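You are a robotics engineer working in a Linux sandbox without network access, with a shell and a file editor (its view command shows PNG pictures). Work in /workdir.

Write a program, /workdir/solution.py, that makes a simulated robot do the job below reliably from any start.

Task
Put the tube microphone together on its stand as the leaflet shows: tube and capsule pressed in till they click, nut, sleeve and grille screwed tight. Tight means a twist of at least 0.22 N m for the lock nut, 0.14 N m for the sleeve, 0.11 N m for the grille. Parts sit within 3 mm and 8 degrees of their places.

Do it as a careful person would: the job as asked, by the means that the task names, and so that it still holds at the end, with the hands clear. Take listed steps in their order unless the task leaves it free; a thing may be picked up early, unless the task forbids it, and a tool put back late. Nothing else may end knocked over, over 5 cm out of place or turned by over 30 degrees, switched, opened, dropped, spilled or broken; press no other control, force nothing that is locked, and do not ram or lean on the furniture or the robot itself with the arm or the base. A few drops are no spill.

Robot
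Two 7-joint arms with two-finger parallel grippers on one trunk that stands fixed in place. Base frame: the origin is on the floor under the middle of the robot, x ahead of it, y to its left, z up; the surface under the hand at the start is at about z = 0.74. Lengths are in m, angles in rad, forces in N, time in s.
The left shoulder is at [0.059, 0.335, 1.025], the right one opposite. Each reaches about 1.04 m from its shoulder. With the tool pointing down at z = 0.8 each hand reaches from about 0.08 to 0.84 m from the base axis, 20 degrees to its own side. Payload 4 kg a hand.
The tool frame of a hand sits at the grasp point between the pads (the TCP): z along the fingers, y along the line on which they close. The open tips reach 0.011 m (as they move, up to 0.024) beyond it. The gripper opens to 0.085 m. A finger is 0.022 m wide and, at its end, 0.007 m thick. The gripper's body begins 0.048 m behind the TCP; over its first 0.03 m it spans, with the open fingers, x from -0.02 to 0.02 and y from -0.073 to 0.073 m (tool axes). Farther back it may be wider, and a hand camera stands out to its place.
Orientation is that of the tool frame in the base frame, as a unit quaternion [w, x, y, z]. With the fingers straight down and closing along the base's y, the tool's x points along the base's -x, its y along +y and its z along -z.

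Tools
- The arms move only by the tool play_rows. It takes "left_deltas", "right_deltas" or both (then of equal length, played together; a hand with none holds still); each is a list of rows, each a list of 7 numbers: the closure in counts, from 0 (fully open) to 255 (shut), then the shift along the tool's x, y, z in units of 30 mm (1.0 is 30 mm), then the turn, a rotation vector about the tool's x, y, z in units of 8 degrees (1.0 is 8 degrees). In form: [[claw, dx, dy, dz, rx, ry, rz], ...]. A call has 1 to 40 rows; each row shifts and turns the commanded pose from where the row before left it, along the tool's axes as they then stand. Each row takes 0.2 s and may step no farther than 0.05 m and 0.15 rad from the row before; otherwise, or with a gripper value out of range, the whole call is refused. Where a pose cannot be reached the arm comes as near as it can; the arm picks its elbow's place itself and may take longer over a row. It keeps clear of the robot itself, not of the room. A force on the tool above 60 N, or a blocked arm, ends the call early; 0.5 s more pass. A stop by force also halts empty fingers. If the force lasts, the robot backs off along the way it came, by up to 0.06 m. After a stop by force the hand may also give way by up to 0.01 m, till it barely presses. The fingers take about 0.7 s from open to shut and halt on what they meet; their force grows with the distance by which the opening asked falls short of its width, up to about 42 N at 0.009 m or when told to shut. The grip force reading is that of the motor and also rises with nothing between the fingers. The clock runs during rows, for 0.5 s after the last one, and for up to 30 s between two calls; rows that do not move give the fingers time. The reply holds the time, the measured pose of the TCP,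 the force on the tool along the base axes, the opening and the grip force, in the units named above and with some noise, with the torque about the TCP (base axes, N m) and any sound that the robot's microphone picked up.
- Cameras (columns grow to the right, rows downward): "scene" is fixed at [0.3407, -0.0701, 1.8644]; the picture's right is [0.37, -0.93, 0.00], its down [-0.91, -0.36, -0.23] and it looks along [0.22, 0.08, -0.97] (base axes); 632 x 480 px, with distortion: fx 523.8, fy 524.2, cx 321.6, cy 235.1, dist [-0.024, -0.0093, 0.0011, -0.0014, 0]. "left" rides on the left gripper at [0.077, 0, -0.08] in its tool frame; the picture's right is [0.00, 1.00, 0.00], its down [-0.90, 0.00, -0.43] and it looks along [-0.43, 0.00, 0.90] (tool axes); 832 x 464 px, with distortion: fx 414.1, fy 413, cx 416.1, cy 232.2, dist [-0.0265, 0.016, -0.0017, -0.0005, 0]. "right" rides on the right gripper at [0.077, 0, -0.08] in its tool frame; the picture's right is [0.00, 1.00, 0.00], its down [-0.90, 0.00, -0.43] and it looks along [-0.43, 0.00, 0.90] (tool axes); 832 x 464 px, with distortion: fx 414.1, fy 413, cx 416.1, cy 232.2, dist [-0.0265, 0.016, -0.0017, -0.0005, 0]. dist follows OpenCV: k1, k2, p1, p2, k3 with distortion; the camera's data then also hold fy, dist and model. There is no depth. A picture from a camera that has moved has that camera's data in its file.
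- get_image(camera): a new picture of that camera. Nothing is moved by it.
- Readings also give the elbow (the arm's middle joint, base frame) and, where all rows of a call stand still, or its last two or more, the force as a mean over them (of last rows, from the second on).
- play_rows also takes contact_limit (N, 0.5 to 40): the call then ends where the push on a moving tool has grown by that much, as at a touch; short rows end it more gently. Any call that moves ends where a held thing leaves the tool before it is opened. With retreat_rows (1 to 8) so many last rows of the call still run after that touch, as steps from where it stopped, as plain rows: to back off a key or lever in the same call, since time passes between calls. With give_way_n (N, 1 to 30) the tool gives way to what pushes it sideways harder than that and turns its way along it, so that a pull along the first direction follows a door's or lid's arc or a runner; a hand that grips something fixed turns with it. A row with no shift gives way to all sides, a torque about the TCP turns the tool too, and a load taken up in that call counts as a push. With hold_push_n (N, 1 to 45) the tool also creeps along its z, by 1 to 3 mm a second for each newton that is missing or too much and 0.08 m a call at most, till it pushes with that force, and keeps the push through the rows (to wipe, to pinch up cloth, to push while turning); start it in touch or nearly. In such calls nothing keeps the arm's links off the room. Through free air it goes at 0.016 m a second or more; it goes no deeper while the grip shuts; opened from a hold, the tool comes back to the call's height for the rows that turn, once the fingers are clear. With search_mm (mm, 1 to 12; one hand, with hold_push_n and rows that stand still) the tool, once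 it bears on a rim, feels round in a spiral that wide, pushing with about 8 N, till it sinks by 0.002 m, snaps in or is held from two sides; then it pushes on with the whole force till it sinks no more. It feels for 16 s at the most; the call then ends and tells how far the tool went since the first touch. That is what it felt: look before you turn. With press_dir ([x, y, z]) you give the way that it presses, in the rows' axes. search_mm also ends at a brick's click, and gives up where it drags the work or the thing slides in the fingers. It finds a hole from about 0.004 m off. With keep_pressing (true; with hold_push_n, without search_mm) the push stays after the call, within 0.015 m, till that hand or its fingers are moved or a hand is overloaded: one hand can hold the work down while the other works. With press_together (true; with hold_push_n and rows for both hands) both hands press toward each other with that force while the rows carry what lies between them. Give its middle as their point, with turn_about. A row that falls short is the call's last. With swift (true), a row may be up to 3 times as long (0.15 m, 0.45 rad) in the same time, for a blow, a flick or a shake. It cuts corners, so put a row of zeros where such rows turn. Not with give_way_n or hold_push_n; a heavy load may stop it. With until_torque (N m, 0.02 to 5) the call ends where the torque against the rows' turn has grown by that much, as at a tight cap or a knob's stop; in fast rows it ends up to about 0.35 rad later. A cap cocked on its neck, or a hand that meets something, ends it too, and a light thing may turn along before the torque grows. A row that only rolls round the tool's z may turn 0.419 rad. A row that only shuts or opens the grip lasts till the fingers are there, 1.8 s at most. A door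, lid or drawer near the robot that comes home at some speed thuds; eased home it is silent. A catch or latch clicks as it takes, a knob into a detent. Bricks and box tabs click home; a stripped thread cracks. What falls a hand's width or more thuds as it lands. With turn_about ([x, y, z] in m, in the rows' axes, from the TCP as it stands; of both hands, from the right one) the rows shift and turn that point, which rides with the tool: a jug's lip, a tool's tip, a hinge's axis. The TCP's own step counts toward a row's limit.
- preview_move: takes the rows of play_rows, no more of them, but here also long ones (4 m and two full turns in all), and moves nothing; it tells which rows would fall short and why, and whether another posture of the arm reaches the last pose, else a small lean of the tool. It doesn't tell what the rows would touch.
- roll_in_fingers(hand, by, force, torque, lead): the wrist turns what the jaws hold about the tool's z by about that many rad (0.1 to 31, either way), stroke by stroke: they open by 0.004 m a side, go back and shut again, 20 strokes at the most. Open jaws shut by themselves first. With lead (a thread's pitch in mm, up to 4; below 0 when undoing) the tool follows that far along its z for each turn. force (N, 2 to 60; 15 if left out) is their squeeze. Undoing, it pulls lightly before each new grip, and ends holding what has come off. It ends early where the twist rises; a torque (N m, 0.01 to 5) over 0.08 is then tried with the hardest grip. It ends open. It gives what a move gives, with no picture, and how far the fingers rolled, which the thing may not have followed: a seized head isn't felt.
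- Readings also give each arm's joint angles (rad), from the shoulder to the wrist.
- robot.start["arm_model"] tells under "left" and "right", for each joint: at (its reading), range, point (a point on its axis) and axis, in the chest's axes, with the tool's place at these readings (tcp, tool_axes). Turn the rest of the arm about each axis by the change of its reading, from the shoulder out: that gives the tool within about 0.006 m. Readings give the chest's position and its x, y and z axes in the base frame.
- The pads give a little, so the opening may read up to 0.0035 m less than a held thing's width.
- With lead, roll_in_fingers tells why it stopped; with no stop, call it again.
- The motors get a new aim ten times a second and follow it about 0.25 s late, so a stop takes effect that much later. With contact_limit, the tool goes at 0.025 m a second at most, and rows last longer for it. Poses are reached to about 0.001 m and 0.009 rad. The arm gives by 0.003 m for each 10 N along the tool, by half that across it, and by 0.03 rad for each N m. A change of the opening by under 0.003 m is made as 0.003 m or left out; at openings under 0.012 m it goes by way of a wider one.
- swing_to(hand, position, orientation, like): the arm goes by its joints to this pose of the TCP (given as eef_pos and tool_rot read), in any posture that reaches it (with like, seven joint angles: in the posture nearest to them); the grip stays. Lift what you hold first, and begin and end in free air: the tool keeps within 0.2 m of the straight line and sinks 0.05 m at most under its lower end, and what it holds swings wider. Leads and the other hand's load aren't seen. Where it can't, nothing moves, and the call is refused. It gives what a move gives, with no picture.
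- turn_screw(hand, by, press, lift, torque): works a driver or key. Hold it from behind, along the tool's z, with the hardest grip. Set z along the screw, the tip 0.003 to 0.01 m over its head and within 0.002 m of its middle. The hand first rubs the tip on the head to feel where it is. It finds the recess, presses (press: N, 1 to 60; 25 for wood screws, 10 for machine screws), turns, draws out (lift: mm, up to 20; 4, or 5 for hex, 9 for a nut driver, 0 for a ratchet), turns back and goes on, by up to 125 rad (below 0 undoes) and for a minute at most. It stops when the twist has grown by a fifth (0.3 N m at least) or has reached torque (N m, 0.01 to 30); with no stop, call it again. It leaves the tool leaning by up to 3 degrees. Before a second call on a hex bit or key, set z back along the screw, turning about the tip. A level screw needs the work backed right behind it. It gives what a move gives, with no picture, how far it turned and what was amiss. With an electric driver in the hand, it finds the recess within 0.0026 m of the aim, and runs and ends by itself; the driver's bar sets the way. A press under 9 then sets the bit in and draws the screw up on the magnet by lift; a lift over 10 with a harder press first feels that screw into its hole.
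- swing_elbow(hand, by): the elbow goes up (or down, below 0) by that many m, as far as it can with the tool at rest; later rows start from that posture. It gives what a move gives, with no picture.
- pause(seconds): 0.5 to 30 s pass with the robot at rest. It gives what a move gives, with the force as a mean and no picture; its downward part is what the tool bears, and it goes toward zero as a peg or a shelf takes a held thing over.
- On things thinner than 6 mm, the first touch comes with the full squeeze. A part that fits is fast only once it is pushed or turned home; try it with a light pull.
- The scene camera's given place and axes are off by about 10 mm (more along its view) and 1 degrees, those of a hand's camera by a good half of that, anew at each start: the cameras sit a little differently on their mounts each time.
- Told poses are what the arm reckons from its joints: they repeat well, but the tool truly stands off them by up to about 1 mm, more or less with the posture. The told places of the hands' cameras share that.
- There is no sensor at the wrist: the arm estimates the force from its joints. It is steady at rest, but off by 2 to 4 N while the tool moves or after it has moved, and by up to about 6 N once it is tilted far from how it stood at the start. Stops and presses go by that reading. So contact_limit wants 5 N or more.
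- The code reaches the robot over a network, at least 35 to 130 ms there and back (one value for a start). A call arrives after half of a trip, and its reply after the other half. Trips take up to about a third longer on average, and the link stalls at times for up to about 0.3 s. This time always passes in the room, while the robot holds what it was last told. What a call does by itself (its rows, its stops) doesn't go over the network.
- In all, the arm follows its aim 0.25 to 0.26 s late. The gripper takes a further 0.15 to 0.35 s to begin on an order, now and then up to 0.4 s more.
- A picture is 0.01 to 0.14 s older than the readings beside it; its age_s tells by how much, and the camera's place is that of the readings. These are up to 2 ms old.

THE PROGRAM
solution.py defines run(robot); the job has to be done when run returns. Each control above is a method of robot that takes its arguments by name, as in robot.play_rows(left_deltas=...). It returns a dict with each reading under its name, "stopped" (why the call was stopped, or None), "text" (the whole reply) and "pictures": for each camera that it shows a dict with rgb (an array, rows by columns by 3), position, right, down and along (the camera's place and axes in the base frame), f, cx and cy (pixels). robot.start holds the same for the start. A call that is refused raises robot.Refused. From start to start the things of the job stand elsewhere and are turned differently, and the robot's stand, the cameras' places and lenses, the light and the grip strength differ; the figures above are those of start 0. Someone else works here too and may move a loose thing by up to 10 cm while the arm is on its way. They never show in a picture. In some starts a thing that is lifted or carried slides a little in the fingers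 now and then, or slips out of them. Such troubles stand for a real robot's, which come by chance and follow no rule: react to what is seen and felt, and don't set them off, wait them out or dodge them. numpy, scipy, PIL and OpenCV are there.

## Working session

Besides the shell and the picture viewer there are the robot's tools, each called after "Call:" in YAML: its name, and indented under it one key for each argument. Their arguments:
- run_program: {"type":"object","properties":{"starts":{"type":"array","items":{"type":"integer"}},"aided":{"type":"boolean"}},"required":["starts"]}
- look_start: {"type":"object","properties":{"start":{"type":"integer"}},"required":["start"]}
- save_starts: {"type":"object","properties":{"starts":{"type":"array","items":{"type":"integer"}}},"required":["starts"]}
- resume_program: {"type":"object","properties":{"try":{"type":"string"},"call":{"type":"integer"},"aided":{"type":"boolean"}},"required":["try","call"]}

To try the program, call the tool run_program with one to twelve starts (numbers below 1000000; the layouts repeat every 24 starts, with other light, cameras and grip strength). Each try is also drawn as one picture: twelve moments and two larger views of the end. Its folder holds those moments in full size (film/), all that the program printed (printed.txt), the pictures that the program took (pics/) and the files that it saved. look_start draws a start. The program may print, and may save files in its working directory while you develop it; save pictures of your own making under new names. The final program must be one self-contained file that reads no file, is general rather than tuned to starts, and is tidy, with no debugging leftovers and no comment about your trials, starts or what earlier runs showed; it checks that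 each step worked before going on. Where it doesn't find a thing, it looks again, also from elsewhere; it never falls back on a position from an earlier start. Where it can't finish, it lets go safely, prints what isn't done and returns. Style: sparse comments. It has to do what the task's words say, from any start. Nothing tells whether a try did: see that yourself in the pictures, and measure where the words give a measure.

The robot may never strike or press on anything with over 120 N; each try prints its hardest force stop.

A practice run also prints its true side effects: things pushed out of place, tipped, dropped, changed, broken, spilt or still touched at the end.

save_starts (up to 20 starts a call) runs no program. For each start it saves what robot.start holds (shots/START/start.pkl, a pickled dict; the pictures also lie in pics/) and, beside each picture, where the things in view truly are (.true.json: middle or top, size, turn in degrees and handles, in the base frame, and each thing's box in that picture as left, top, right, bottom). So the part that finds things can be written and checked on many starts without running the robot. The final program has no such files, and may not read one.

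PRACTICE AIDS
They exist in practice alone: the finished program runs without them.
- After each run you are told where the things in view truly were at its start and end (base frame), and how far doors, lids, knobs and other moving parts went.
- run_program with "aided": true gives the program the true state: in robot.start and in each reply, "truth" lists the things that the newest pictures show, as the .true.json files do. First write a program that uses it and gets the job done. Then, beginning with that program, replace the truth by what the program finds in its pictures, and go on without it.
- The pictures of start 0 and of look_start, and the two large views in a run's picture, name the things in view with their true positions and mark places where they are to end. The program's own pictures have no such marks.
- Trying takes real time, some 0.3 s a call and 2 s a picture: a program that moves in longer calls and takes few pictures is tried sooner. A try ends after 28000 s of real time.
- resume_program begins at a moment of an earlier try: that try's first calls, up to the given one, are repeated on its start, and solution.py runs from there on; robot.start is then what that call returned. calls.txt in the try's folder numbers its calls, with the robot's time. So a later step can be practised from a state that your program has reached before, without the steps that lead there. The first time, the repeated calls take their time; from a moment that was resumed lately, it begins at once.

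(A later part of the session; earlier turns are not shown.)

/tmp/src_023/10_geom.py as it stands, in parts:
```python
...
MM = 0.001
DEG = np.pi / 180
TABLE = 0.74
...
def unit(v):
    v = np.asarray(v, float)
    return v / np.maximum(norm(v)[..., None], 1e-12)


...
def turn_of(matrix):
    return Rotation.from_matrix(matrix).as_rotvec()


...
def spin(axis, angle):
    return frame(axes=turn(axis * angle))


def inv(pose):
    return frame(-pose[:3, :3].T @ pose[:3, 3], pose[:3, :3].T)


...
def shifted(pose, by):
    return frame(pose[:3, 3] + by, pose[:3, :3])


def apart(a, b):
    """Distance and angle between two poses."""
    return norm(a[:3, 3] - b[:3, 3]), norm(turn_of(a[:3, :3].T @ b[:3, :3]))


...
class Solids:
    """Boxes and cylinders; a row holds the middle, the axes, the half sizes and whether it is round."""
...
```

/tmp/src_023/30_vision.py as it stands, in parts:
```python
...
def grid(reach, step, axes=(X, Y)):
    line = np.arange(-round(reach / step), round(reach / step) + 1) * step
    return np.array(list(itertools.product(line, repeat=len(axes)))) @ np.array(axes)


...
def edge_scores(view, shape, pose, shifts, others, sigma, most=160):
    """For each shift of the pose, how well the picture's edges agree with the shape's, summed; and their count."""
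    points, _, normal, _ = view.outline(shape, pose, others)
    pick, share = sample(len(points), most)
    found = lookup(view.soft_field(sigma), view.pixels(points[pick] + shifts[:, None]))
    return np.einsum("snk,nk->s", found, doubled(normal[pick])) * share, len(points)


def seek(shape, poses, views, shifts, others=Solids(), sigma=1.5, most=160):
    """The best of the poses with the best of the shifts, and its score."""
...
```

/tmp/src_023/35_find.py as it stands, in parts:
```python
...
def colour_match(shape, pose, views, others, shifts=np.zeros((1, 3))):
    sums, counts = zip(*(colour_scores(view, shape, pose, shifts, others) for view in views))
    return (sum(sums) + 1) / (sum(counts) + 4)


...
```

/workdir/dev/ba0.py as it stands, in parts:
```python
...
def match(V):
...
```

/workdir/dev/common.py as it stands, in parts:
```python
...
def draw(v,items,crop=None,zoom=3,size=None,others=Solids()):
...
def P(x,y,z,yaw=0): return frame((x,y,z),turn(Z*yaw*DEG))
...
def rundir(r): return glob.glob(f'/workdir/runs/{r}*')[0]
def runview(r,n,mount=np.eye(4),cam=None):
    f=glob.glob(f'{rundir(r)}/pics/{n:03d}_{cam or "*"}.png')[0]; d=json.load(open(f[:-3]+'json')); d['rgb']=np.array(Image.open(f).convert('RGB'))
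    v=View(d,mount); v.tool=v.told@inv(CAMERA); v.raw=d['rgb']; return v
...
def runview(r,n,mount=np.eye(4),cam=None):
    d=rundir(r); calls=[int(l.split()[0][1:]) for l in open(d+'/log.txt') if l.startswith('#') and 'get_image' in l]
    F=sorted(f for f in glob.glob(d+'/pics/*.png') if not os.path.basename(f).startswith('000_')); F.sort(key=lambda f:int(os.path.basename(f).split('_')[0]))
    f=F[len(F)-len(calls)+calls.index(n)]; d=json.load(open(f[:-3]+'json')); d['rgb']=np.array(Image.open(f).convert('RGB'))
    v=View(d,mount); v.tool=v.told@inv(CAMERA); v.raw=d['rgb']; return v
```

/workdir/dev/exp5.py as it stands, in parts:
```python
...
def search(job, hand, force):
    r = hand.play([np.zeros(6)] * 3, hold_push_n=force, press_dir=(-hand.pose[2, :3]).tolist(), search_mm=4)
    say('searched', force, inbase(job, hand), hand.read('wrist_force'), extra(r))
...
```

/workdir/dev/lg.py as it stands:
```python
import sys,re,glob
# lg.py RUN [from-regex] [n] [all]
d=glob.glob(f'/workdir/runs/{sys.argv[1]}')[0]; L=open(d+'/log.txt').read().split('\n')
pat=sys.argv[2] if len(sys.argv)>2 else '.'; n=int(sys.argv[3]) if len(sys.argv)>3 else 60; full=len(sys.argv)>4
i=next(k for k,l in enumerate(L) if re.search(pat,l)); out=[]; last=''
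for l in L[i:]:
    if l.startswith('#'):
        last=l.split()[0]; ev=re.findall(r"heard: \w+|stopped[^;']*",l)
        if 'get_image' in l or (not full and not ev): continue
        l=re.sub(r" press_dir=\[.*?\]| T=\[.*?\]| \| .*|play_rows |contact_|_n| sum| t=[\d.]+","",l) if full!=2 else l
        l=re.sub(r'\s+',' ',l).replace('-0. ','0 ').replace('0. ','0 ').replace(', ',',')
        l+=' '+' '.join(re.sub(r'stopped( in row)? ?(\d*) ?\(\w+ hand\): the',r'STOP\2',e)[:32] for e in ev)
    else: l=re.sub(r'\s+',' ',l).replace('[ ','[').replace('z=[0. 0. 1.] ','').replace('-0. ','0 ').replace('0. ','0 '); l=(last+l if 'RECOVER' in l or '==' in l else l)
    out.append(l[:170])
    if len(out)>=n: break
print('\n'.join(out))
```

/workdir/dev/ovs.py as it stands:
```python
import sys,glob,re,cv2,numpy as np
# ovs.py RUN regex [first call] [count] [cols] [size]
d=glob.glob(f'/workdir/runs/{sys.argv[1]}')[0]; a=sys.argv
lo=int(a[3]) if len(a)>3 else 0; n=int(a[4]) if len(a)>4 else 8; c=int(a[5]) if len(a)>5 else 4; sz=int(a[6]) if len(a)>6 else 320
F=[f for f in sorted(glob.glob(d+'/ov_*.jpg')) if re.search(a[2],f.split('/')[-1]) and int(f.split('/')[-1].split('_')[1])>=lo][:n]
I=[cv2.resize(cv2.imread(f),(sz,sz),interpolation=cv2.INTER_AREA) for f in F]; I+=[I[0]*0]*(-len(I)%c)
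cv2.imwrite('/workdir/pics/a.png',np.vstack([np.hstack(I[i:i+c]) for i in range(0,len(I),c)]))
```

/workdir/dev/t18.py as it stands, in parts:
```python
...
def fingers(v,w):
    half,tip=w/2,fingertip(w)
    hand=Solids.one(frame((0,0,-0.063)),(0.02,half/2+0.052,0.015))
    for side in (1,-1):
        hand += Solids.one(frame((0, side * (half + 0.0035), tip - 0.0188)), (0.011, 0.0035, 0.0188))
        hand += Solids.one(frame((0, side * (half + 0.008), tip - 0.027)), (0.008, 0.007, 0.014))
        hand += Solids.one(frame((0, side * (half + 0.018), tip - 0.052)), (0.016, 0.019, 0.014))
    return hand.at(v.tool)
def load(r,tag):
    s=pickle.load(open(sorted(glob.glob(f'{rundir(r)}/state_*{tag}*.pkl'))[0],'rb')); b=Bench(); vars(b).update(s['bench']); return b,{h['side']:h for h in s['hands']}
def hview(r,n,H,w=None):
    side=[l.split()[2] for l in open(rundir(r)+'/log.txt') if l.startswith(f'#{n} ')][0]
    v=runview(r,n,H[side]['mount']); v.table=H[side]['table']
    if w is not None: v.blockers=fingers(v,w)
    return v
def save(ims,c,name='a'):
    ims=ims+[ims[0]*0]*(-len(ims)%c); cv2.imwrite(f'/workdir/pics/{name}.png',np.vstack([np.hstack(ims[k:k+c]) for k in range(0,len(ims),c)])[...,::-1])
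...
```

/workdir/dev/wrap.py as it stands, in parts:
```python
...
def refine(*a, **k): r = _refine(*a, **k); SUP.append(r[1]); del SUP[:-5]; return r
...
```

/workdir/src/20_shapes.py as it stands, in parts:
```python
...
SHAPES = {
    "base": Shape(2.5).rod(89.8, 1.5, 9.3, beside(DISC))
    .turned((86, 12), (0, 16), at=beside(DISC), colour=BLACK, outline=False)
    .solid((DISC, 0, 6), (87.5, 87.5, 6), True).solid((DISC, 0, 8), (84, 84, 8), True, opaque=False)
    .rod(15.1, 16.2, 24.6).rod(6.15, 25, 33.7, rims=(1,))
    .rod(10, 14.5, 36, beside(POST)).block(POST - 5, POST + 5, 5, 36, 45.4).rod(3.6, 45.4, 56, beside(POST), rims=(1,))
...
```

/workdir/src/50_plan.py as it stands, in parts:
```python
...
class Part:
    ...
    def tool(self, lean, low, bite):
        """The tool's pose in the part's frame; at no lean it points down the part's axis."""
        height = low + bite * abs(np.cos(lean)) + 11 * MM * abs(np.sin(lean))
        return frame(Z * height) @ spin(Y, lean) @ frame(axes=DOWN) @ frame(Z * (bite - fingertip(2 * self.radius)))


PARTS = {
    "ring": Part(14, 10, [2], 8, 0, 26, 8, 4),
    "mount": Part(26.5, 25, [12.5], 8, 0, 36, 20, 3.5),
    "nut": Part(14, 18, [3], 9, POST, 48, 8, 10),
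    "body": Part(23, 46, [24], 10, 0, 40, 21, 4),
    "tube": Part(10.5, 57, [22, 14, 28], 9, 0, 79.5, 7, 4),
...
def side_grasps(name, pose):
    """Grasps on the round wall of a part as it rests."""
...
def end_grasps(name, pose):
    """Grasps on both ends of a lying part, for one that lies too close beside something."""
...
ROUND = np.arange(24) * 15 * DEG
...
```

View /workdir/pics/a.png

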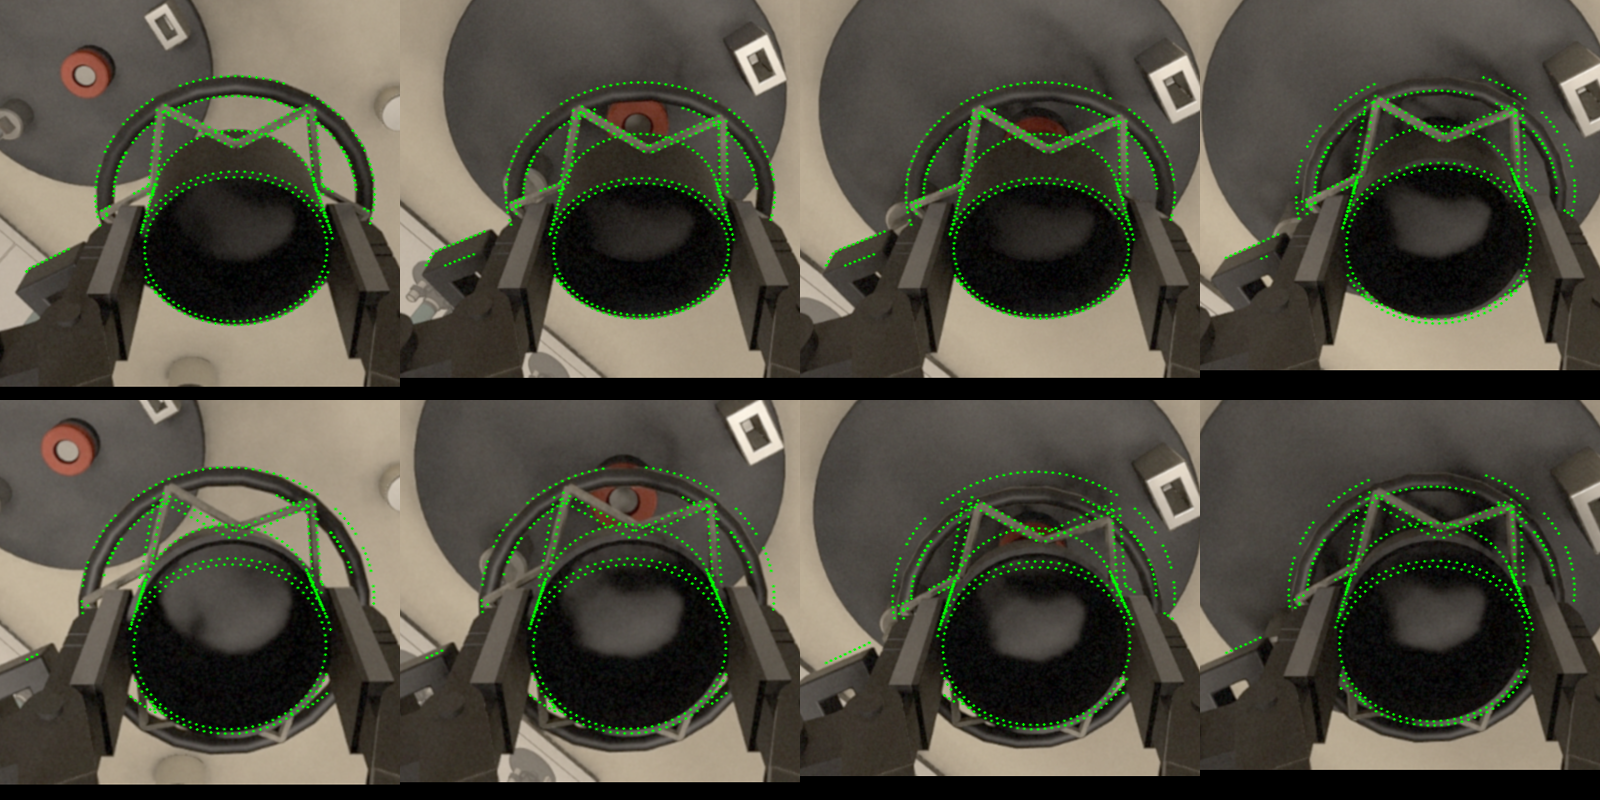

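```bash
cd /workdir/dev; cat > t21.py <<'E'
# in-hand views of past runs -> /tmp/held.pkl
from t18 import *
import re
cases=[]
for r in ('025_start30','025_start31','025_start36','024_start0','023_start0','022_start0','022_start18'):
    d=rundir(r); st=sorted(glob.glob(d+'/state_*.pkl'))
    H={h['side']:h for h in pickle.load(open(st[0],'rb'))['hands']}
    n=w=None; key=None; ep=0; touched=False; pose=None
    for l in open(d+'/log.txt'):
        if l.startswith('#'):
            if 'get_image' in l: n=int(l.split()[0][1:])
            m=re.search(r' w=([\d.]+)',l)
            if m: w=float(m[1])
        elif l.startswith('  plan'):
            m=re.match(r"  plan (\w+) \S+ (\w+) (\(.*?\))",l); key=eval(m[3]); side=m[2]; ep+=1; touched=False
        elif l.startswith('  lowered'): touched=True
        elif l.startswith('  held'):
            name=l.split()[1]
            if key and name!='filter': cases.append(dict(run=r,n=n,name=name,key=key,w=w,ep=ep,touched=touched,mount=H[side]['mount'],table=H[side]['table'],side=side))
pickle.dump(cases,open('/tmp/held.pkl','wb')); print(len(cases),collections.Counter(c['name'] for c in cases))
E
python3 t21.py
cat > t22.py <<'E'
from t18 import *
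C=pickle.load(open('/tmp/held.pkl','rb'))
def view(c):
    v=runview(c['run'],c['n'],c['mount']); v.table=c['table']; v.blockers=fingers(v,c['w']); return v
def variants(c):
    name=c['name']; P_=PARTS[name]; out=[]
    for rest in (np.eye(4),P_.lying):
        out+=[inv(g.tool) for g in side_grasps(name,rest)+end_grasps(name,rest) if g.key==c['key']]
    if name=='mount': out=[h@spin(Z,a) for h in out[:2] for a in ROUND]
    return out
if __name__=='__main__':
  last=None
  for c in C:
    if c['name'] not in sys.argv[1:] or c['touched']: continue
    v=view(c); S=SHAPES[c['name']]
    if (c['run'],c['ep'])!=last:
        fits=[(refine(S,v.tool@h,[v],(6e-4,3e-4,6e-4,.002,.002,.002),v.tool),h) for h in variants(c)]
        if not fits: continue
        g=max(fits,key=lambda f:f[0][1])[1]; last=(c['run'],c['ep']); print(c['run'],c['name'],c['key'])
    c['g']=g
    p0,s0=refine(S,v.tool@g,[v],(6e-4,3e-4,6e-4,.002,.002,.002),v.tool)
    poses=[v.tool@spin(Y,a*DEG)@g for a in range(-9,10,3)]
    p,sc=seek(S,poses,[v],grid(6*MM,0.6*MM,v.tool[:3,[0,2]].T),most=400)
    p,s=refine(S,p,[v],(6e-4,3e-4,6e-4,.002,.02,.002),v.tool)
    d=inv(v.tool)@p@inv(g)
    print('  ',c['n'],'down',(-v.tool[2,[0,2]]).round(1),(d[[0,2],3]/MM).round(1),round(turn_of(d[:3,:3])[1]/DEG,1),round(s0,2),round(s,2),'***' if s>1.12*s0+.01 and apart(p,p0)[0]>MM else '')
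  pickle.dump(C,open('/tmp/held.pkl','wb'))
E
python3 t22.py ring nut body sleeve grille
```

```text
170 Counter({'tube': 40, 'mount': 31, 'body': 21, 'capsule': 21, 'ring': 15, 'sleeve': 15, 'grille': 15, 'nut': 12})
025_start30 ring (-10, 0)
   43 down [0.2 1. ] [-3.   5.2] -2.8 0.25 0.39 ***
   45 down [0.2 1. ] [-3.   5.2] -2.8 0.22 0.3 ***
   49 down [0.2 1. ] [-3.   5.2] -3.1 0.19 0.25 ***
025_start30 nut (-20, 0)
   103 down [0.3 0.9] [ 0.1 -0.4] 0.4 0.51 0.55 
   105 down [0.3 0.9] [ 0.2 -0.5] 0.4 0.6 0.65 
   107 down [0.3 0.9] [ 0.1 -0.4] 0.3 0.57 0.61 
025_start30 body (20, 0)
   202 down [-0.3  0.9] [-0.8  6.4] -9.4 0.26 0.36 ***
   204 down [-0.3  0.9] [-0.9  6.5] -9.4 0.25 0.36 ***
   209 down [-0.3  0.9] [-1.   6.5] -9.3 0.25 0.36 ***
025_start30 sleeve (75, 0)
   280 down [0.3 1. ] [-0.4 -0.5] 0.0 0.51 0.51 
   283 down [-1.   0.3] [-0.4 -0.5] -0.1 0.65 0.65 
   285 down [-1.   0.3] [-0.4 -0.5] -0.2 0.66 0.67 
   287 down [-1.   0.3] [-0.4 -0.6] -0.2 0.62 0.63 
025_start30 grille (75, 0)
   438 down [0.3 1. ] [-0.4 -0.1] -0.3 0.34 0.36 
   441 down [-1.   0.3] [-0.4 -0.2] -0.1 0.39 0.4 
   443 down [-1.   0.3] [-0.2 -0.3] -0.3 0.45 0.45 
   445 down [-1.   0.3] [-0.4 -0.2] -0.4 0.45 0.48 
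025_start31 ring (10, 0)
   71 down [-0.2  1. ] [-2.4  4.7] -3.1 0.19 0.22 
   73 down [-0.2  1. ] [-2.4  4.8] -2.8 0.08 0.12 ***
   75 down [-0.2  1. ] [-2.3  3. ] 0.0 0.11 0.11 
025_start31 nut (0, 0)
   125 down [-0.  1.] [ 0.8 -1.1] 1.2 0.39 0.52 ***
   127 down [-0.  1.] [ 1.5 -2.3] 1.7 0.26 0.41 ***
   129 down [-0.  1.] [ 1.4 -2.2] 1.8 0.33 0.44 ***
025_start31 body (10, 0)
   182 down [-0.2  1. ] [4.8 0.6] 0.1 0.11 0.33 ***
   184 down [-0.2  1. ] [4.9 0.3] 0.2 0.13 0.43 ***
   186 down [-0.2  1. ] [4.8 0.6] 0.1 0.14 0.38 ***
025_start36 ring (-20, 0)
   45 down [0.3 0.9] [-1.8  4.1] -2.9 0.29 0.38 ***
   47 down [0.3 0.9] [-1.7  4.1] -3.0 0.3 0.4 ***
   49 down [0.3 0.9] [-1.6  4.1] -3.1 0.26 0.29 
024_start0 sleeve (75, 0)
   251 down [0.3 1. ] [ 0.5 -0.7] -0.2 0.55 0.56 
   255 down [-1.   0.3] [ 0.5 -0.7] -0.3 0.61 0.62 
   257 down [-1.   0.3] [ 0.5 -0.7] -0.2 0.7 0.71 
   259 down [-1.   0.3] [ 0.5 -0.7] -0.3 0.68 0.69 
024_start0 grille (75, 0)
   394 down [0.3 1. ] [ 0.1 -0.3] -0.3 0.39 0.4 
   397 down [-1.   0.3] [ 0.5 -0.5] -0.3 0.43 0.44 
   399 down [-1.   0.3] [ 0.5 -0.5] -0.4 0.44 0.47 
   401 down [-1.   0.3] [ 0.3 -0.4] -0.4 0.45 0.47 
023_start0 ring (10, 0)
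   54 down [-0.2  1. ] [-1.3  3.6] -2.8 0.24 0.28 ***
   56 down [-0.2  1. ] [-1.7  3.1] -0.1 0.1 0.15 ***
   58 down [-0.2  1. ] [-1.7  3.1] -0.4 0.13 0.18 ***
023_start0 nut (10, 0)
   97 down [-0.2  1. ] [ 0.4 -1.3] 0.5 0.33 0.39 
   99 down [-0.2  1. ] [ 0.6 -1.7] 0.6 0.26 0.37 ***
   102 down [-0.2  1. ] [ 0.5 -1.4] 0.9 0.29 0.43 ***
023_start0 body (35, 0)
   191 down [-0.6  0.8] [-5.8  0.2] 5.9 0.5 0.31 
   193 down [-0.6  0.8] [-5.9  0.1] 5.9 0.55 0.33 
   197 down [-0.6  0.8] [-6.   0.4] 6.0 0.56 0.32 
023_start0 sleeve (75, 0)
   250 down [0.3 1. ] [ 1.  -0.8] -0.2 0.57 0.57 
   254 down [-1.   0.3] [ 0.9 -0.9] -0.3 0.62 0.64 
   256 down [-1.   0.3] [ 0.9 -0.8] -0.2 0.7 0.7 
   258 down [-1.   0.3] [ 0.9 -0.9] -0.3 0.68 0.69 
023_start0 grille (75, 0)
   455 down [0.3 1. ] [ 0.2 -0.1] -0.1 0.37 0.37 
   458 down [-1.   0.3] [ 0.2 -0.1] -0.5 0.38 0.39 
   460 down [-1.   0.3] [ 0.4 -0.2] -0.5 0.44 0.46 
   462 down [-1.   0.3] [ 0.2 -0.1] -0.5 0.45 0.47 
022_start18 ring (35, 0)
   104 down [-0.6  0.8] [0.1 3.8] -6.9 0.27 0.41 ***
   106 down [-0.7  0.7] [-0.5  4.2] -6.8 0.22 0.26 ***
   108 down [-0.5  0.9] [-2.6  1.7] 3.4 0.22 0.22 
022_start18 nut (0, 0)
   150 down [-0.  1.] [ 2.  -1.5] -4.3 0.52 0.45 
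   152 down [-0.  1.] [-0.4 -0.5] 0.1 0.41 0.4 
   154 down [-0.  1.] [ 0.4 -1.6] 0.6 0.36 0.38 
022_start18 body (-20, 0)
   263 down [0.3 0.9] [-0.1 -0.2] -0.1 0.52 0.52 
   265 down [0.3 0.9] [-0.  -0.2] 0.2 0.48 0.48 
   267 down [0.3 0.9] [-0.  -0.3] 0.2 0.5 0.51 
022_start18 sleeve (75, 0)
   439 down [-1.   0.3] [ 0.5 -0.7] -0.1 0.54 0.55 
   441 down [-1.   0.3] [ 0.5 -0.6] -0.1 0.55 0.56 
   443 down [-1.   0.3] [ 0.5 -0.7] -0.3 0.52 0.54 
022_start18 grille (-75, 0)
   571 down [1.  0.3] [ 0.8 -0.9] -0.2 0.44 0.44 
   573 down [1.  0.3] [ 0.9 -0.9] -0.1 0.45 0.45 
   575 down [1.  0.3] [ 0.8 -0.8] -0.1 0.4 0.4 
```

```bash
cd /workdir/dev; cat > t23.py <<'E'
from t22 import *
ims=[[],[]]
for r,n in (('025_start30',202),('025_start31',182),('025_start30',43),('025_start36',45),('025_start31',127)):
    c=[c for c in C if c['run']==r and c['n']==n][0]; v=view(c); g=c['g']; S=SHAPES[c['name']]
    poses=[v.tool@spin(Y,a*DEG)@g for a in range(-9,10,3)]
    p,sc=seek(S,poses,[v],grid(6*MM,0.6*MM,v.tool[:3,[0,2]].T),most=400)
    p,s=refine(S,p,[v],(6e-4,3e-4,6e-4,.002,.02,.002),v.tool)
    crop=(291,190,250,250) if c['name']=='body' else (336,210,160,160)
    ims[0].append(draw(v,[(S,v.tool@g)],crop=crop,size=380)); ims[1].append(draw(v,[(S,p)],crop=crop,size=380))
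save(ims[0]+ims[1],5)
E
python3 t23.py; cd ..; python3 dev/lg.py 025_start30 "== body" 60
```

```text
 == body real 496s
 plan body 1.1 left (20, 0) direct open 70 1s
 hunt body [694.7 235.7 739.9] z=[0 0 1.] hx=-0.0 sup 0.43 col 0.83
 spot body [694.7 235.7 740.4] hx=0.0 moved [-1.7 -1.6 -0.1] 0.0 sup 0.42 col 0.83 [0.42]
 plan body 0.6 left (20, 0) direct open 70 1s
 spot body [693.8 234.8 740.4] hx=0.0 moved [-0.8 -0.9 0 ] 0.0 sup 0.30 col 0.85 [0.3]
 held body slid [-0.9 0.2 0.8] turned [0 -0.1 0 ] sup [0.25 0.24]
 base moved [0.1 -0.2 -0.2] -0.0 sup [0.48 0.52 0.41] [-0.2 0.5 36. ] 
 held body slid [0 0 -0.] turned [0 0 -0.] sup [0.24 0.23]
 base moved [0.2 0 -0.2] -0.0 sup [0.43 0.43 0.38] [-0.2 0.5 36. ] 
 held body slid [0 0 0.] turned [0 0 0.] sup [0.24 0.23]
 base moved [0.2 0 -0.1] -0.0 sup [0.39 0.39 0.36] [-0.3 0.6 36. ] 
#211 21 rows claw 153 [-0.34 0 0.94 0 0 0 ] limit=6 pos=[0.696,0.054,0.8494] F=[0.0,-1.6,0.5] w=0.0451 g=46.7 STOP7 force on the tool changed  stopped in row 7 (left hand
 lowered body 19.9
 held body slid [-1.4 0 3.5] turned [0 0 -0.] sup [0.24 0.31]
#213 15 rows claw 153 [-0.25 0.02 0.69 -0.01 0.02 0.03] limit=9 pos=[0.6956,0.0539,0.8493] F=[0.0,-1.3,0.6] w=0.0451 g=46.7 STOP6 force on the tool changed  stopped in ro
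 lowered body 16.0
 held body slid [-0.1 0 0.3] turned [0 0 0.] sup [0.27 0.27]
 base moved [-0.3 0.1 0.1] 0.0 sup [0.48 0.52 0.41] [-0.3 0.4 36. ] 
 held body slid [-0.1 0 0.1] turned [0 0 0.] sup [0.25 0.29]
 base moved [0.2 0 -0.2] -0.0 sup [0.42 0.43 0.36] [-0.3 0.5 36. ] 
 held body slid [0.1 0 -0.4] turned [0 0 -0.] sup [0.27 0.3 ]
 base moved [0.1 -0.1 0 ] -0.0 sup [0.41 0.43 0.35] [-0.4 0.5 36. ] 
#223 21 rows claw 153 [-0.35 0 0.95 0 0 0 ] limit=6 pos=[0.6962,0.0533,0.8492] F=[0.0,0.1,1.5] w=0.0451 g=46.5 STOP9 force on the tool changed  stopped in row 9 (left han
 lowered body 15.9
 held body slid [0 0 0.] turned [0 0 -0.] sup [0.3 0.29]
#225 15 rows claw 153 [-0.24 0 0.69 0 -0.01 0.01] limit=9 pos=[0.6963,0.0531,0.8492] F=[-0.7,0.4,2.3] w=0.0451 g=46.8 STOP6 force on the tool changed  stopped in row 6 (l
 lowered body 15.8
#229 18 rows claw 153 [-0.3 -0.01 0.82 0 0 0 ] limit=6 pos=[0.6996,0.0543,0.8493] F=[-0.3,-0.8,-0.6] w=0.0451 g=47.4 STOP7 force on the tool changed  stopped in row 7 (le
 lowered body 15.9
#232 18 rows claw 153 [-0.3 0.01 0.81 0 0.01 0 ] limit=6 pos=[0.6967,0.0561,0.8492] F=[-0.5,0.6,-0.8] w=0.0451 g=47.0 STOP7 force on the tool changed  stopped in row 7 (l
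 lowered body 15.8
#237 18 rows claw 153 [-0.29 0 0.81 0 -0.01 0 ] limit=6 pos=[0.6944,0.0544,0.8492] F=[0.0,-0.1,0.9] w=0.0451 g=46.8 STOP8 force on the tool changed  stopped in row 8 (lef
 lowered body 15.8
 lowered body -4.1
 seated body [-0.2 0.5 -4. ] hx=-0.0 sup 0.24 col 0.79 1 False
#244 == tube real 566s
 hunt tube [556.5 135.6 750.5] z=[0.495 -0.869 0 ] hx=119.2 sup 0.30 col 0.78
 spot tube [556.5 135.6 750.5] z=[0.495 -0.869 0 ] hx=119.2 moved [4. 2.7 0.1] 2.6 sup 0.26 col 0.78 [0.21, 0.26]
 tube way kept
 plan tube 0.6 left (75, 0) direct open 45 0s
 hunt tube [551.8 132.4 750.5] z=[0.536 -0.845 0 ] hx=-56.2 sup 0.56 col 0.86
 spot tube [551.8 132.3 750.5] z=[0.537 -0.844 0 ] hx=103.1 moved [-4.7 -3.3 0 ] 2.8 sup 0.56 col 0.86 [0.56]
 plan tube -0.0 left (75, 0) direct open 45 0s
 spot tube [551.6 132.6 750.6] z=[0.533 -0.846 0 ] hx=-57.3 moved [-0.2 0.3 0 ] 0.2 sup 0.53 col 0.83 [0.53]
 held tube slid [0.2 0 0.3] turned [0 0 0.] sup [0.61 0.61]
 held tube slid [0 0.1 -0.1] turned [0 0 -0.] sup [0.54 0.49]
 base moved [0.9 -0.8 0.2] 0.0 sup [0.36 0.39 0.52] [-0.1 0.7 40 ] 
 held tube slid [0 0 -0.1] turned [0 0 0.] sup [0.4 0.33]
 base moved [-0.1 0.1 0.1] 0.0 sup [0.4 0.43 0.52] [0 0.7 40 ] 
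 held tube slid [0 0 0.1] turned [0 0 -0.] sup [0.47 0.4 ]
 base moved [-0.2 0.1 0.1] 0.0 sup [0.41 0.34 0.51] [0.1 0.6 40 ] 
#264 11 rows claw 228 [-0.51 0 0.14 0 0 0 ] limit=6 pos=[0.6981,0.0729,0.859] F=[-0.1,1.9,0.7] w=0.0208 g=46.9 STOP11 force on the tool changed stopped in row 11 (left ha
 lowered tube 0.3
#265 19 rows claw 228 [-0.58 0 0.15 0 0 0 ] limit=25 pos=[0.6983,0.0732,0.8573] F=[-6.6,5.0,20.2] w=0.0208 g=46.3 heard: snap
 seated tube [-0.2 0.2 -1.2] z=[-0.003 -0.001 1. ] hx=0.0 sup 0.81 col 0.91 1 False
#270 == sleeve real 613s
 plan sleeve 0.6 left (75, 0) direct open 70 0s
 hunt sleeve [410.2 23.5 762.5] z=[0.956 0.293 0 ] hx=-161.9 sup 0.52 col 0.95
 spot sleeve [410.2 23.5 762.5] z=[0.956 0.293 0 ] hx=-163.9 moved [-1.5 1.5 -0.5] 0.5 sup 0.52 col 0.95 [0.52, 0.36]
```

View /workdir/pics/a.png

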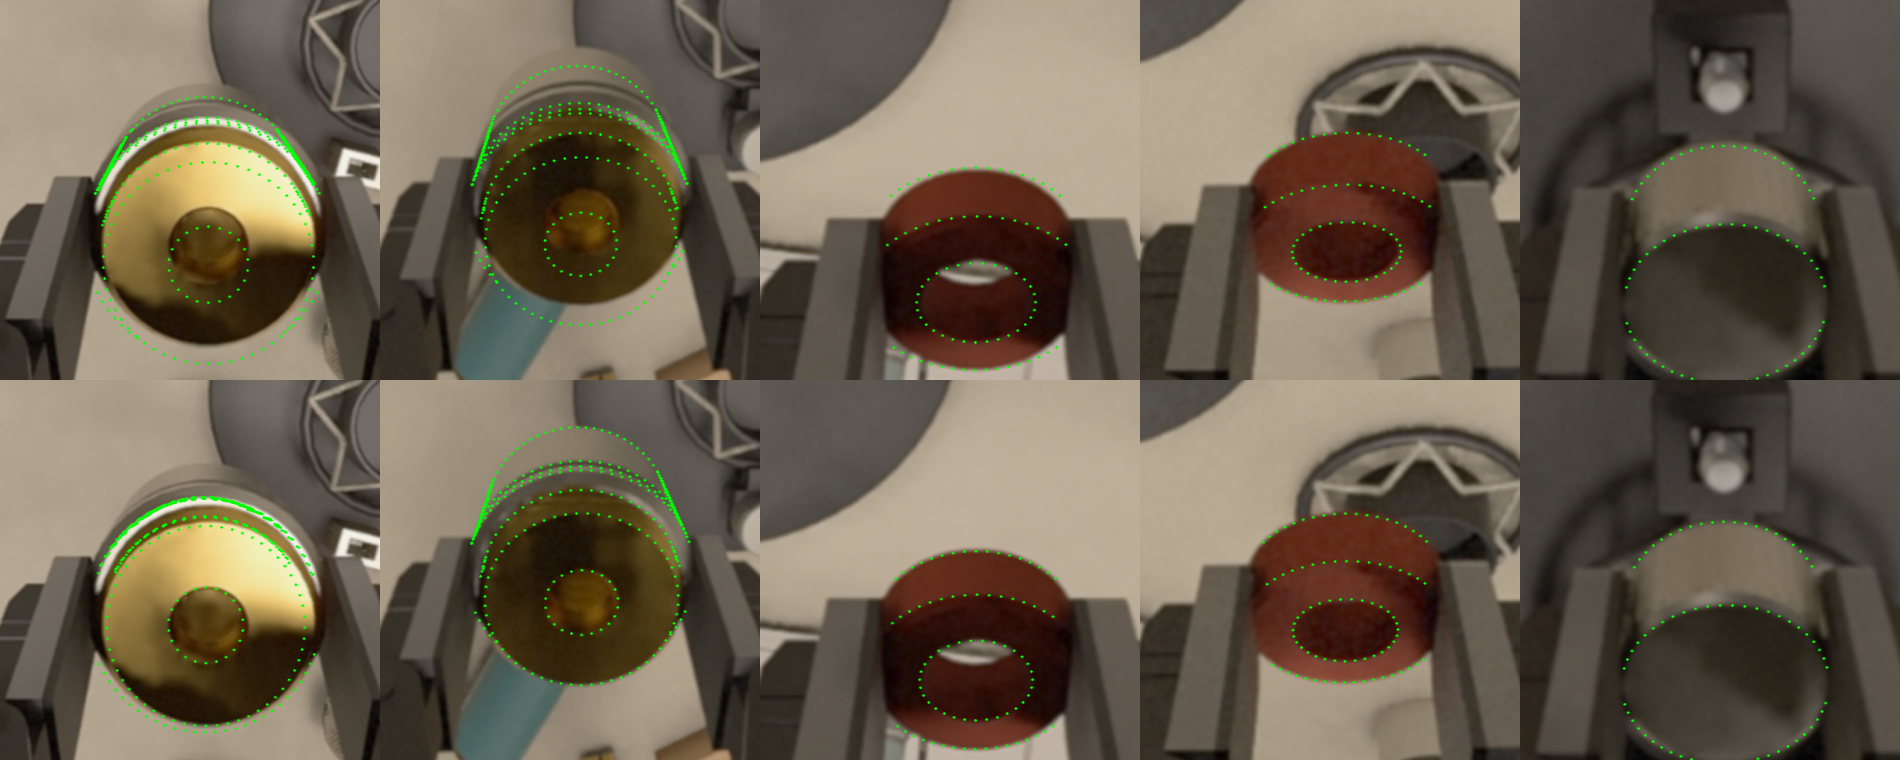

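```bash
cd /workdir; python3 dev/lg.py 025_start31 "== body" 24 all | cut -c1-150; python3 dev/ovs.py 025_start30 "spot_body" 0 2 2 480; cp pics/a.png pics/b.png; python3 dev/ovs.py 025_start31 "spot_body" 0 2 2 480; python3 -c "
import cv2,numpy as np
cv2.imwrite('pics/a.png',np.hstack([cv2.imread('pics/b.png'),cv2.imread('pics/a.png')]))"; python3 dev/lg.py 025_start30 "== body" 18 all | cut -c1-150
```

```text
 == body real 414s
 plan body 1.2 left (10, 0) direct open 70 1s
#172 1 rows claw 45 [0 0 0 0 0 0.] pos=[0.6315,0.0212,0.8668] F=[-0.2,-0.6,-0.3] w=0.0698 g=0.1 
#173 swing_to left pos=[0.6209,0.2368,0.8669] F=[0.0,-0.9,0.6] w=0.0706 g=0.0 
 hunt body [613. 244.4 740 ] z=[0 0 1.] hx=0.0 sup 0.23 col 0.80
 spot body [613.2 244.3 740 ] z=[0 0 1.] hx=-0.0 moved [2.9 -3.7 0 ] 0.0 sup 0.24 col 0.80 [0.24]
 plan body 0.7 left (10, 0) direct open 70 0s
#175 2 rows claw 45 [-0.15 -0.02 1.31 0 0 0 ] limit=10 pos=[0.6184,0.238,0.8268] F=[0.0,-1.0,0.3] w=0.0698 g=0.0 
 spot body [613.3 244.1 739.9] z=[0 0 1.] hx=0.0 moved [0.1 -0.2 -0.1] 0.0 sup 0.20 col 0.73 [0.2]
#177 5 rows claw 45 [-0.01 0 1.33 0 0 0 ] limit=8 pos=[0.6132,0.2426,0.7872] F=[0.3,-0.2,1.0] w=0.0698 g=0.1 
#178 1 rows claw 45 [0 0 0 0 0 0.] limit=10 pos=[0.6136,0.2427,0.7881] F=[0.3,-0.2,1.0] w=0.0698 g=0.1 
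#179 1 rows claw 153 [0 0 0 0 0 0.] pos=[0.6136,0.2426,0.7882] F=[-0.1,-0.3,1.2] w=0.0461 g=38.0 
#180 7 rows claw 153 [ 0.3 -0.01 -1.65 0 0.01 -0.02] limit=30 pos=[0.6135,0.2426,0.8381] F=[-1.3,0.3,-1.7] w=0.0461 g=38.0 
#181 swing_to left pos=[0.5397,0.0683,0.9681] F=[-0.3,-0.3,-1.3] w=0.0461 g=37.4 
 held body slid [0 0.2 0 ] turned [0 0 0.] sup [0.11 0.11]
 base moved [0 0 -0.1] 0.0 sup [0.42 0.46 0.28] [0.1 0.1 36. ] 
#183 swing_to left pos=[0.6294,0.0846,0.8886] F=[-1.0,0.0,-0.9] w=0.0461 g=37.4 
 held body slid [-0.2 0.1 0.3] turned [0 0 -0.] sup [0.14 0.14]
 base moved [0 0 -0.1] 0.0 sup [0.44 0.5 0.28] [0.1 0.2 36. ] 
#185 3 rows claw 153 [-0.16 0 0.91 0 0 0 ] limit=10 pos=[0.6295,0.0847,0.861] F=[-0.2,-0.7,-1.2] w=0.0461 g=37.3 
 held body slid [0.1 0 -0.1] turned [0 0 0.] sup [0.15 0.14]
 base moved [0 -0.1 0.1] 0.0 sup [0.44 0.46 0.26] [0.1 0.2 36. ] 
#187 1 rows claw 153 [-0.06 0 0.29 0 0 0 ] limit=10 pos=[0.63,0.0846,0.852] F=[-0.1,-1.2,-1.5] w=0.0461 g=37.1 
#188 21 rows claw 153 [-0.18 0 0.98 0 0 0 ] limit=6 pos=[0.6297,0.0842,0.8481] F=[-0.4,-1.2,0.4] w=0.0461 g=37.9 STOP7 force on the tool changed  stop
 == body real 496s
 plan body 1.1 left (20, 0) direct open 70 1s
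#191 1 rows claw 45 [0 0 0 0 0 0.] pos=[0.7397,0.0514,0.8649] F=[-1.1,0.5,-1.4] w=0.0699 g=0.0 
#192 swing_to left pos=[0.6813,0.2106,0.8629] F=[-0.2,-0.1,-1.3] w=0.0699 g=0.1 
 hunt body [694.7 235.7 739.9] z=[0 0 1.] hx=-0.0 sup 0.43 col 0.83
 spot body [694.7 235.7 740.4] hx=0.0 moved [-1.7 -1.6 -0.1] 0.0 sup 0.42 col 0.83 [0.42]
 plan body 0.6 left (20, 0) direct open 70 1s
#194 2 rows claw 45 [-0.07 -0.02 1.31 0 0 0 ] limit=10 pos=[0.6868,0.2199,0.8272] F=[-1.8,1.3,-1.8] w=0.0699 g=0.1 
 spot body [693.8 234.8 740.4] hx=0.0 moved [-0.8 -0.9 0 ] 0.0 sup 0.30 col 0.85 [0.3]
#196 4 rows claw 45 [-0.04 -0.01 1.32 0 0 0 ] limit=8 pos=[0.6925,0.2314,0.7899] F=[-1.3,-1.6,-0.8] w=0.0699 g=0.0 
#197 1 rows claw 45 [0 0 0 0 0 0.] limit=10 pos=[0.6925,0.2312,0.7902] F=[-1.3,-1.6,-0.7] w=0.0699 g=0.0 
#198 1 rows claw 45 [0 0 0.02 0 0 0 ] limit=10 pos=[0.6927,0.2312,0.7892] F=[-1.5,-2.0,-0.6] w=0.0699 g=0.1 
#199 1 rows claw 153 [0 0 0 0 0 0.] pos=[0.6926,0.2311,0.7892] F=[-1.4,-2.0,-0.8] w=0.0451 g=47.5 
#200 7 rows claw 153 [ 0.56 0 -1.59 0.02 0 0.01] limit=30 pos=[0.6926,0.231,0.8391] F=[-0.7,-1.4,-3.6] w=0.0451 g=47.5 
#201 swing_to left pos=[0.6342,0.1238,0.9654] F=[-1.7,1.2,-3.3] w=0.0451 g=46.9 
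 held body slid [-0.9 0.2 0.8] turned [0 -0.1 0 ] sup [0.25 0.24]
 base moved [0.1 -0.2 -0.2] -0.0 sup [0.48 0.52 0.41] [-0.2 0.5 36. ] 
#203 swing_to left pos=[0.6957,0.0532,0.8899] F=[-0.1,0.6,-2.4] w=0.0451 g=46.8 
```

View /workdir/pics/a.png

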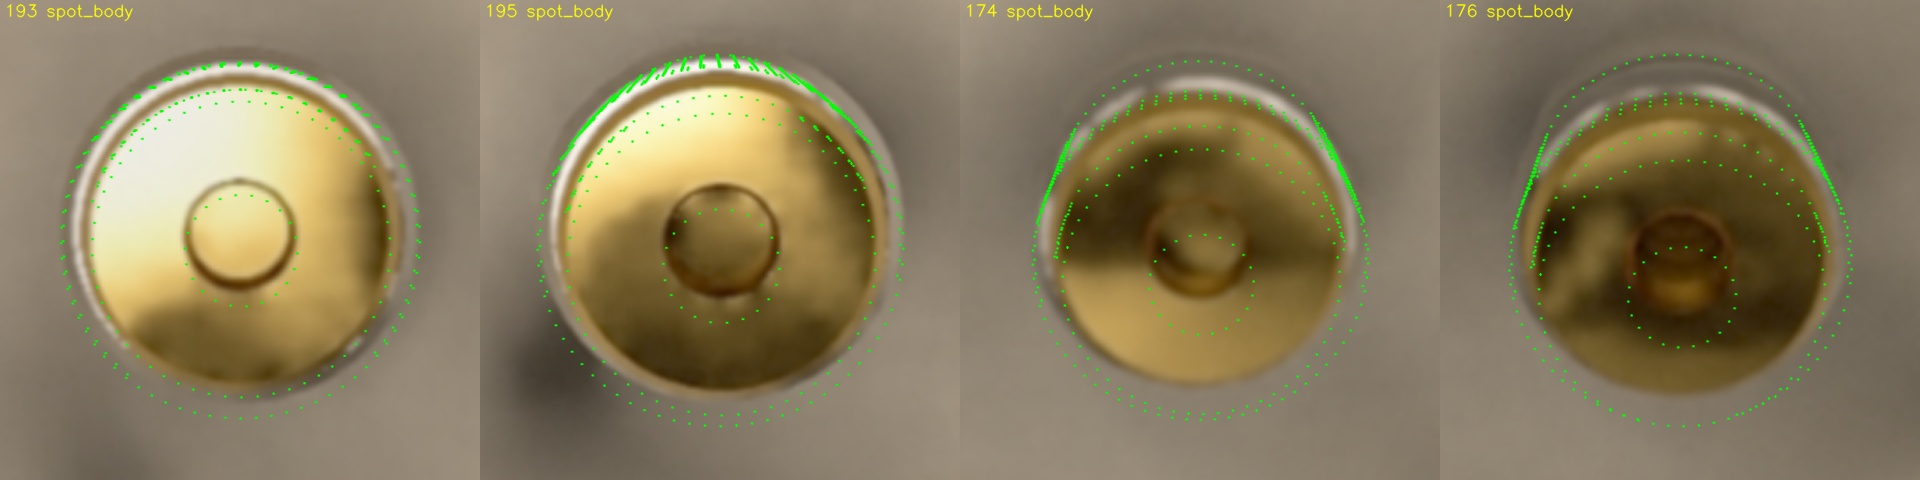

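```bash
cd /workdir/dev; cat > t24.py <<'E'
from t18 import *
S=SHAPES['body']
CASES=[('025_start30',193,(694.7,235.7)),('025_start30',195,(693.8,234.8)),('025_start31',174,(613.2,244.3)),('025_start31',176,(613.3,244.1))]
if __name__=='__main__':
  ims=[];maps=[]
  for r,n,xy in CASES:
    b,H=load(r,'body'); v=hview(r,n,H,0.07); p=P(xy[0]*MM,xy[1]*MM,TABLE)
    ax=unit(v.tool[:3,0]*(1,1,0)); out=[]
    for d in np.arange(-2,8.1,0.5):
        q=shifted(p,ax*d*MM); a,c=edge_scores(v,S,q,np.zeros((1,3)),Solids(),1.5,160); a2,_=edge_scores(v,S,q,np.zeros((1,3)),Solids(),0,2000)
        out.append((d,a[0]/(c+10),a2[0]/(c+10),refine(S,q,[v],np.zeros(6),reaches=(1.5,))[1],colour_match(S,q,[v],Solids())[0]))
    out=np.array(out); print(r,n,c); print(out.T.round(2))
    d=out[out[:,3].argmax(),0] if r.endswith('31') else (2.0 if n==193 else 3.3)
    ims.append(draw(v,[(S,shifted(p,ax*d*MM))],size=480))
  save(ims,4)
E
python3 t24.py
```

```text
025_start30 193 290
[[-2.   -1.5  -1.   -0.5   0.    0.5   1.    1.5   2.    2.5   3.    3.5   4.    4.5   5.    5.5   6.    6.5   7.    7.5   8.  ]
 [ 0.88  0.89  0.91  0.93  0.93  0.9   0.85  0.87  0.89  0.87  0.81  0.68  0.58  0.52  0.48  0.44  0.38  0.33  0.3   0.24  0.2 ]
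 [ 0.49  0.56  0.54  0.6   0.7   0.65  0.44  0.47  0.68  0.68  0.51  0.43  0.37  0.3   0.3   0.3   0.24  0.21  0.17  0.14  0.12]
 [ 0.16  0.32  0.26  0.25  0.43  0.27  0.13  0.2   0.5   0.32  0.2   0.24  0.13  0.13  0.14  0.16  0.1   0.09  0.08  0.06  0.05]
 [ 0.78  0.8   0.83  0.84  0.83  0.84  0.84  0.84  0.84  0.84  0.84  0.83  0.81  0.79  0.77  0.75  0.78  0.76  0.72  0.7   0.7 ]]
025_start30 195 547
[[-2.   -1.5  -1.   -0.5   0.    0.5   1.    1.5   2.    2.5   3.    3.5   4.    4.5   5.    5.5   6.    6.5   7.    7.5   8.  ]
 [ 0.81  0.86  0.89  0.9   0.88  0.81  0.67  0.55  0.55  0.66  0.72  0.69  0.55  0.46  0.38  0.32  0.25  0.24  0.22  0.19  0.17]
 [ 0.52  0.58  0.57  0.56  0.59  0.61  0.45  0.21  0.21  0.45  0.67  0.52  0.28  0.26  0.27  0.19  0.13  0.13  0.14  0.13  0.1 ]
 [ 0.24  0.23  0.21  0.24  0.3   0.29  0.16  0.05  0.07  0.18  0.41  0.24  0.09  0.11  0.1   0.06  0.04  0.05  0.06  0.05  0.04]
 [ 0.79  0.8   0.82  0.84  0.86  0.89  0.92  0.91  0.92  0.92  0.92  0.92  0.91  0.91  0.9   0.87  0.88  0.86  0.79  0.8   0.82]]
025_start31 174 488
[[-2.   -1.5  -1.   -0.5   0.    0.5   1.    1.5   2.    2.5   3.    3.5   4.    4.5   5.    5.5   6.    6.5   7.    7.5   8.  ]
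 [ 0.62  0.59  0.63  0.62  0.63  0.62  0.62  0.62  0.63  0.6   0.55  0.53  0.54  0.52  0.52  0.49  0.45  0.4   0.35  0.31  0.26]
 [ 0.37  0.36  0.37  0.4   0.43  0.43  0.42  0.43  0.43  0.39  0.33  0.3   0.31  0.36  0.38  0.35  0.27  0.23  0.2   0.19  0.17]
 [ 0.14  0.14  0.17  0.21  0.24  0.2   0.17  0.16  0.16  0.14  0.09  0.09  0.11  0.14  0.14  0.11  0.1   0.09  0.07  0.09  0.07]
 [ 0.69  0.71  0.75  0.78  0.8   0.81  0.82  0.84  0.86  0.89  0.92  0.92  0.93  0.94  0.95  0.95  0.95  0.95  0.95  0.95  0.92]]
025_start31 176 437
[[-2.   -1.5  -1.   -0.5   0.    0.5   1.    1.5   2.    2.5   3.    3.5   4.    4.5   5.    5.5   6.    6.5   7.    7.5   8.  ]
 [ 0.52  0.52  0.55  0.58  0.58  0.56  0.53  0.51  0.45  0.41  0.37  0.39  0.42  0.46  0.47  0.47  0.43  0.39  0.36  0.32  0.29]
 [ 0.32  0.31  0.36  0.39  0.42  0.4   0.38  0.34  0.28  0.22  0.17  0.17  0.22  0.29  0.34  0.35  0.31  0.29  0.24  0.19  0.17]
 [ 0.11  0.13  0.17  0.19  0.21  0.17  0.15  0.12  0.09  0.06  0.04  0.05  0.06  0.12  0.15  0.16  0.14  0.13  0.09  0.07  0.07]
 [ 0.61  0.62  0.65  0.7   0.73  0.74  0.75  0.77  0.78  0.8   0.87  0.93  0.94  0.94  0.93  0.92  0.91  0.9   0.89  0.88  0.88]]
```

View /workdir/pics/a.png

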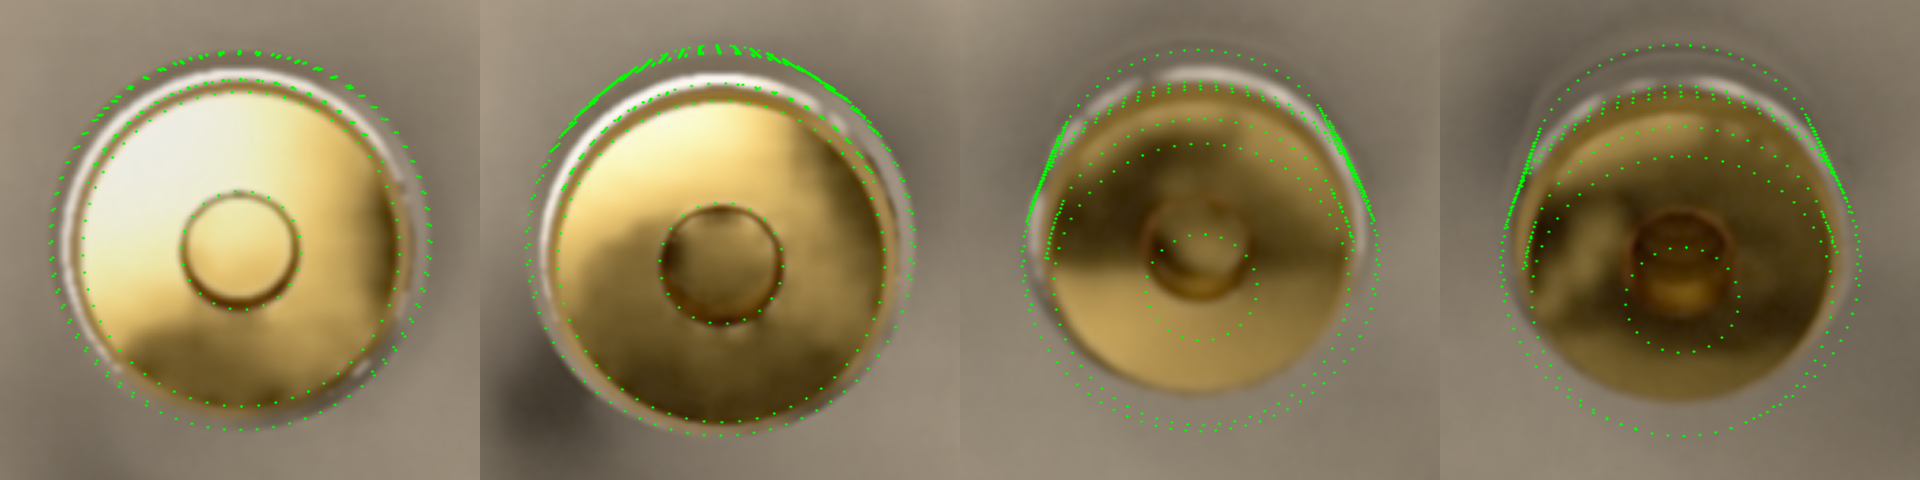

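Call:
save_starts:
  starts: [0,18,30,31,36]

```text
shots/0: start.pkl, pics/000_scene.true.json, pics/000_right.true.json, pics/000_left.true.json
shots/18: start.pkl, pics/000_scene.true.json, pics/000_right.true.json, pics/000_left.true.json
shots/30: start.pkl, pics/000_scene.true.json, pics/000_right.true.json, pics/000_left.true.json
shots/31: start.pkl, pics/000_scene.true.json, pics/000_right.true.json, pics/000_left.true.json
shots/36: start.pkl, pics/000_scene.true.json, pics/000_right.true.json, pics/000_left.true.json
```

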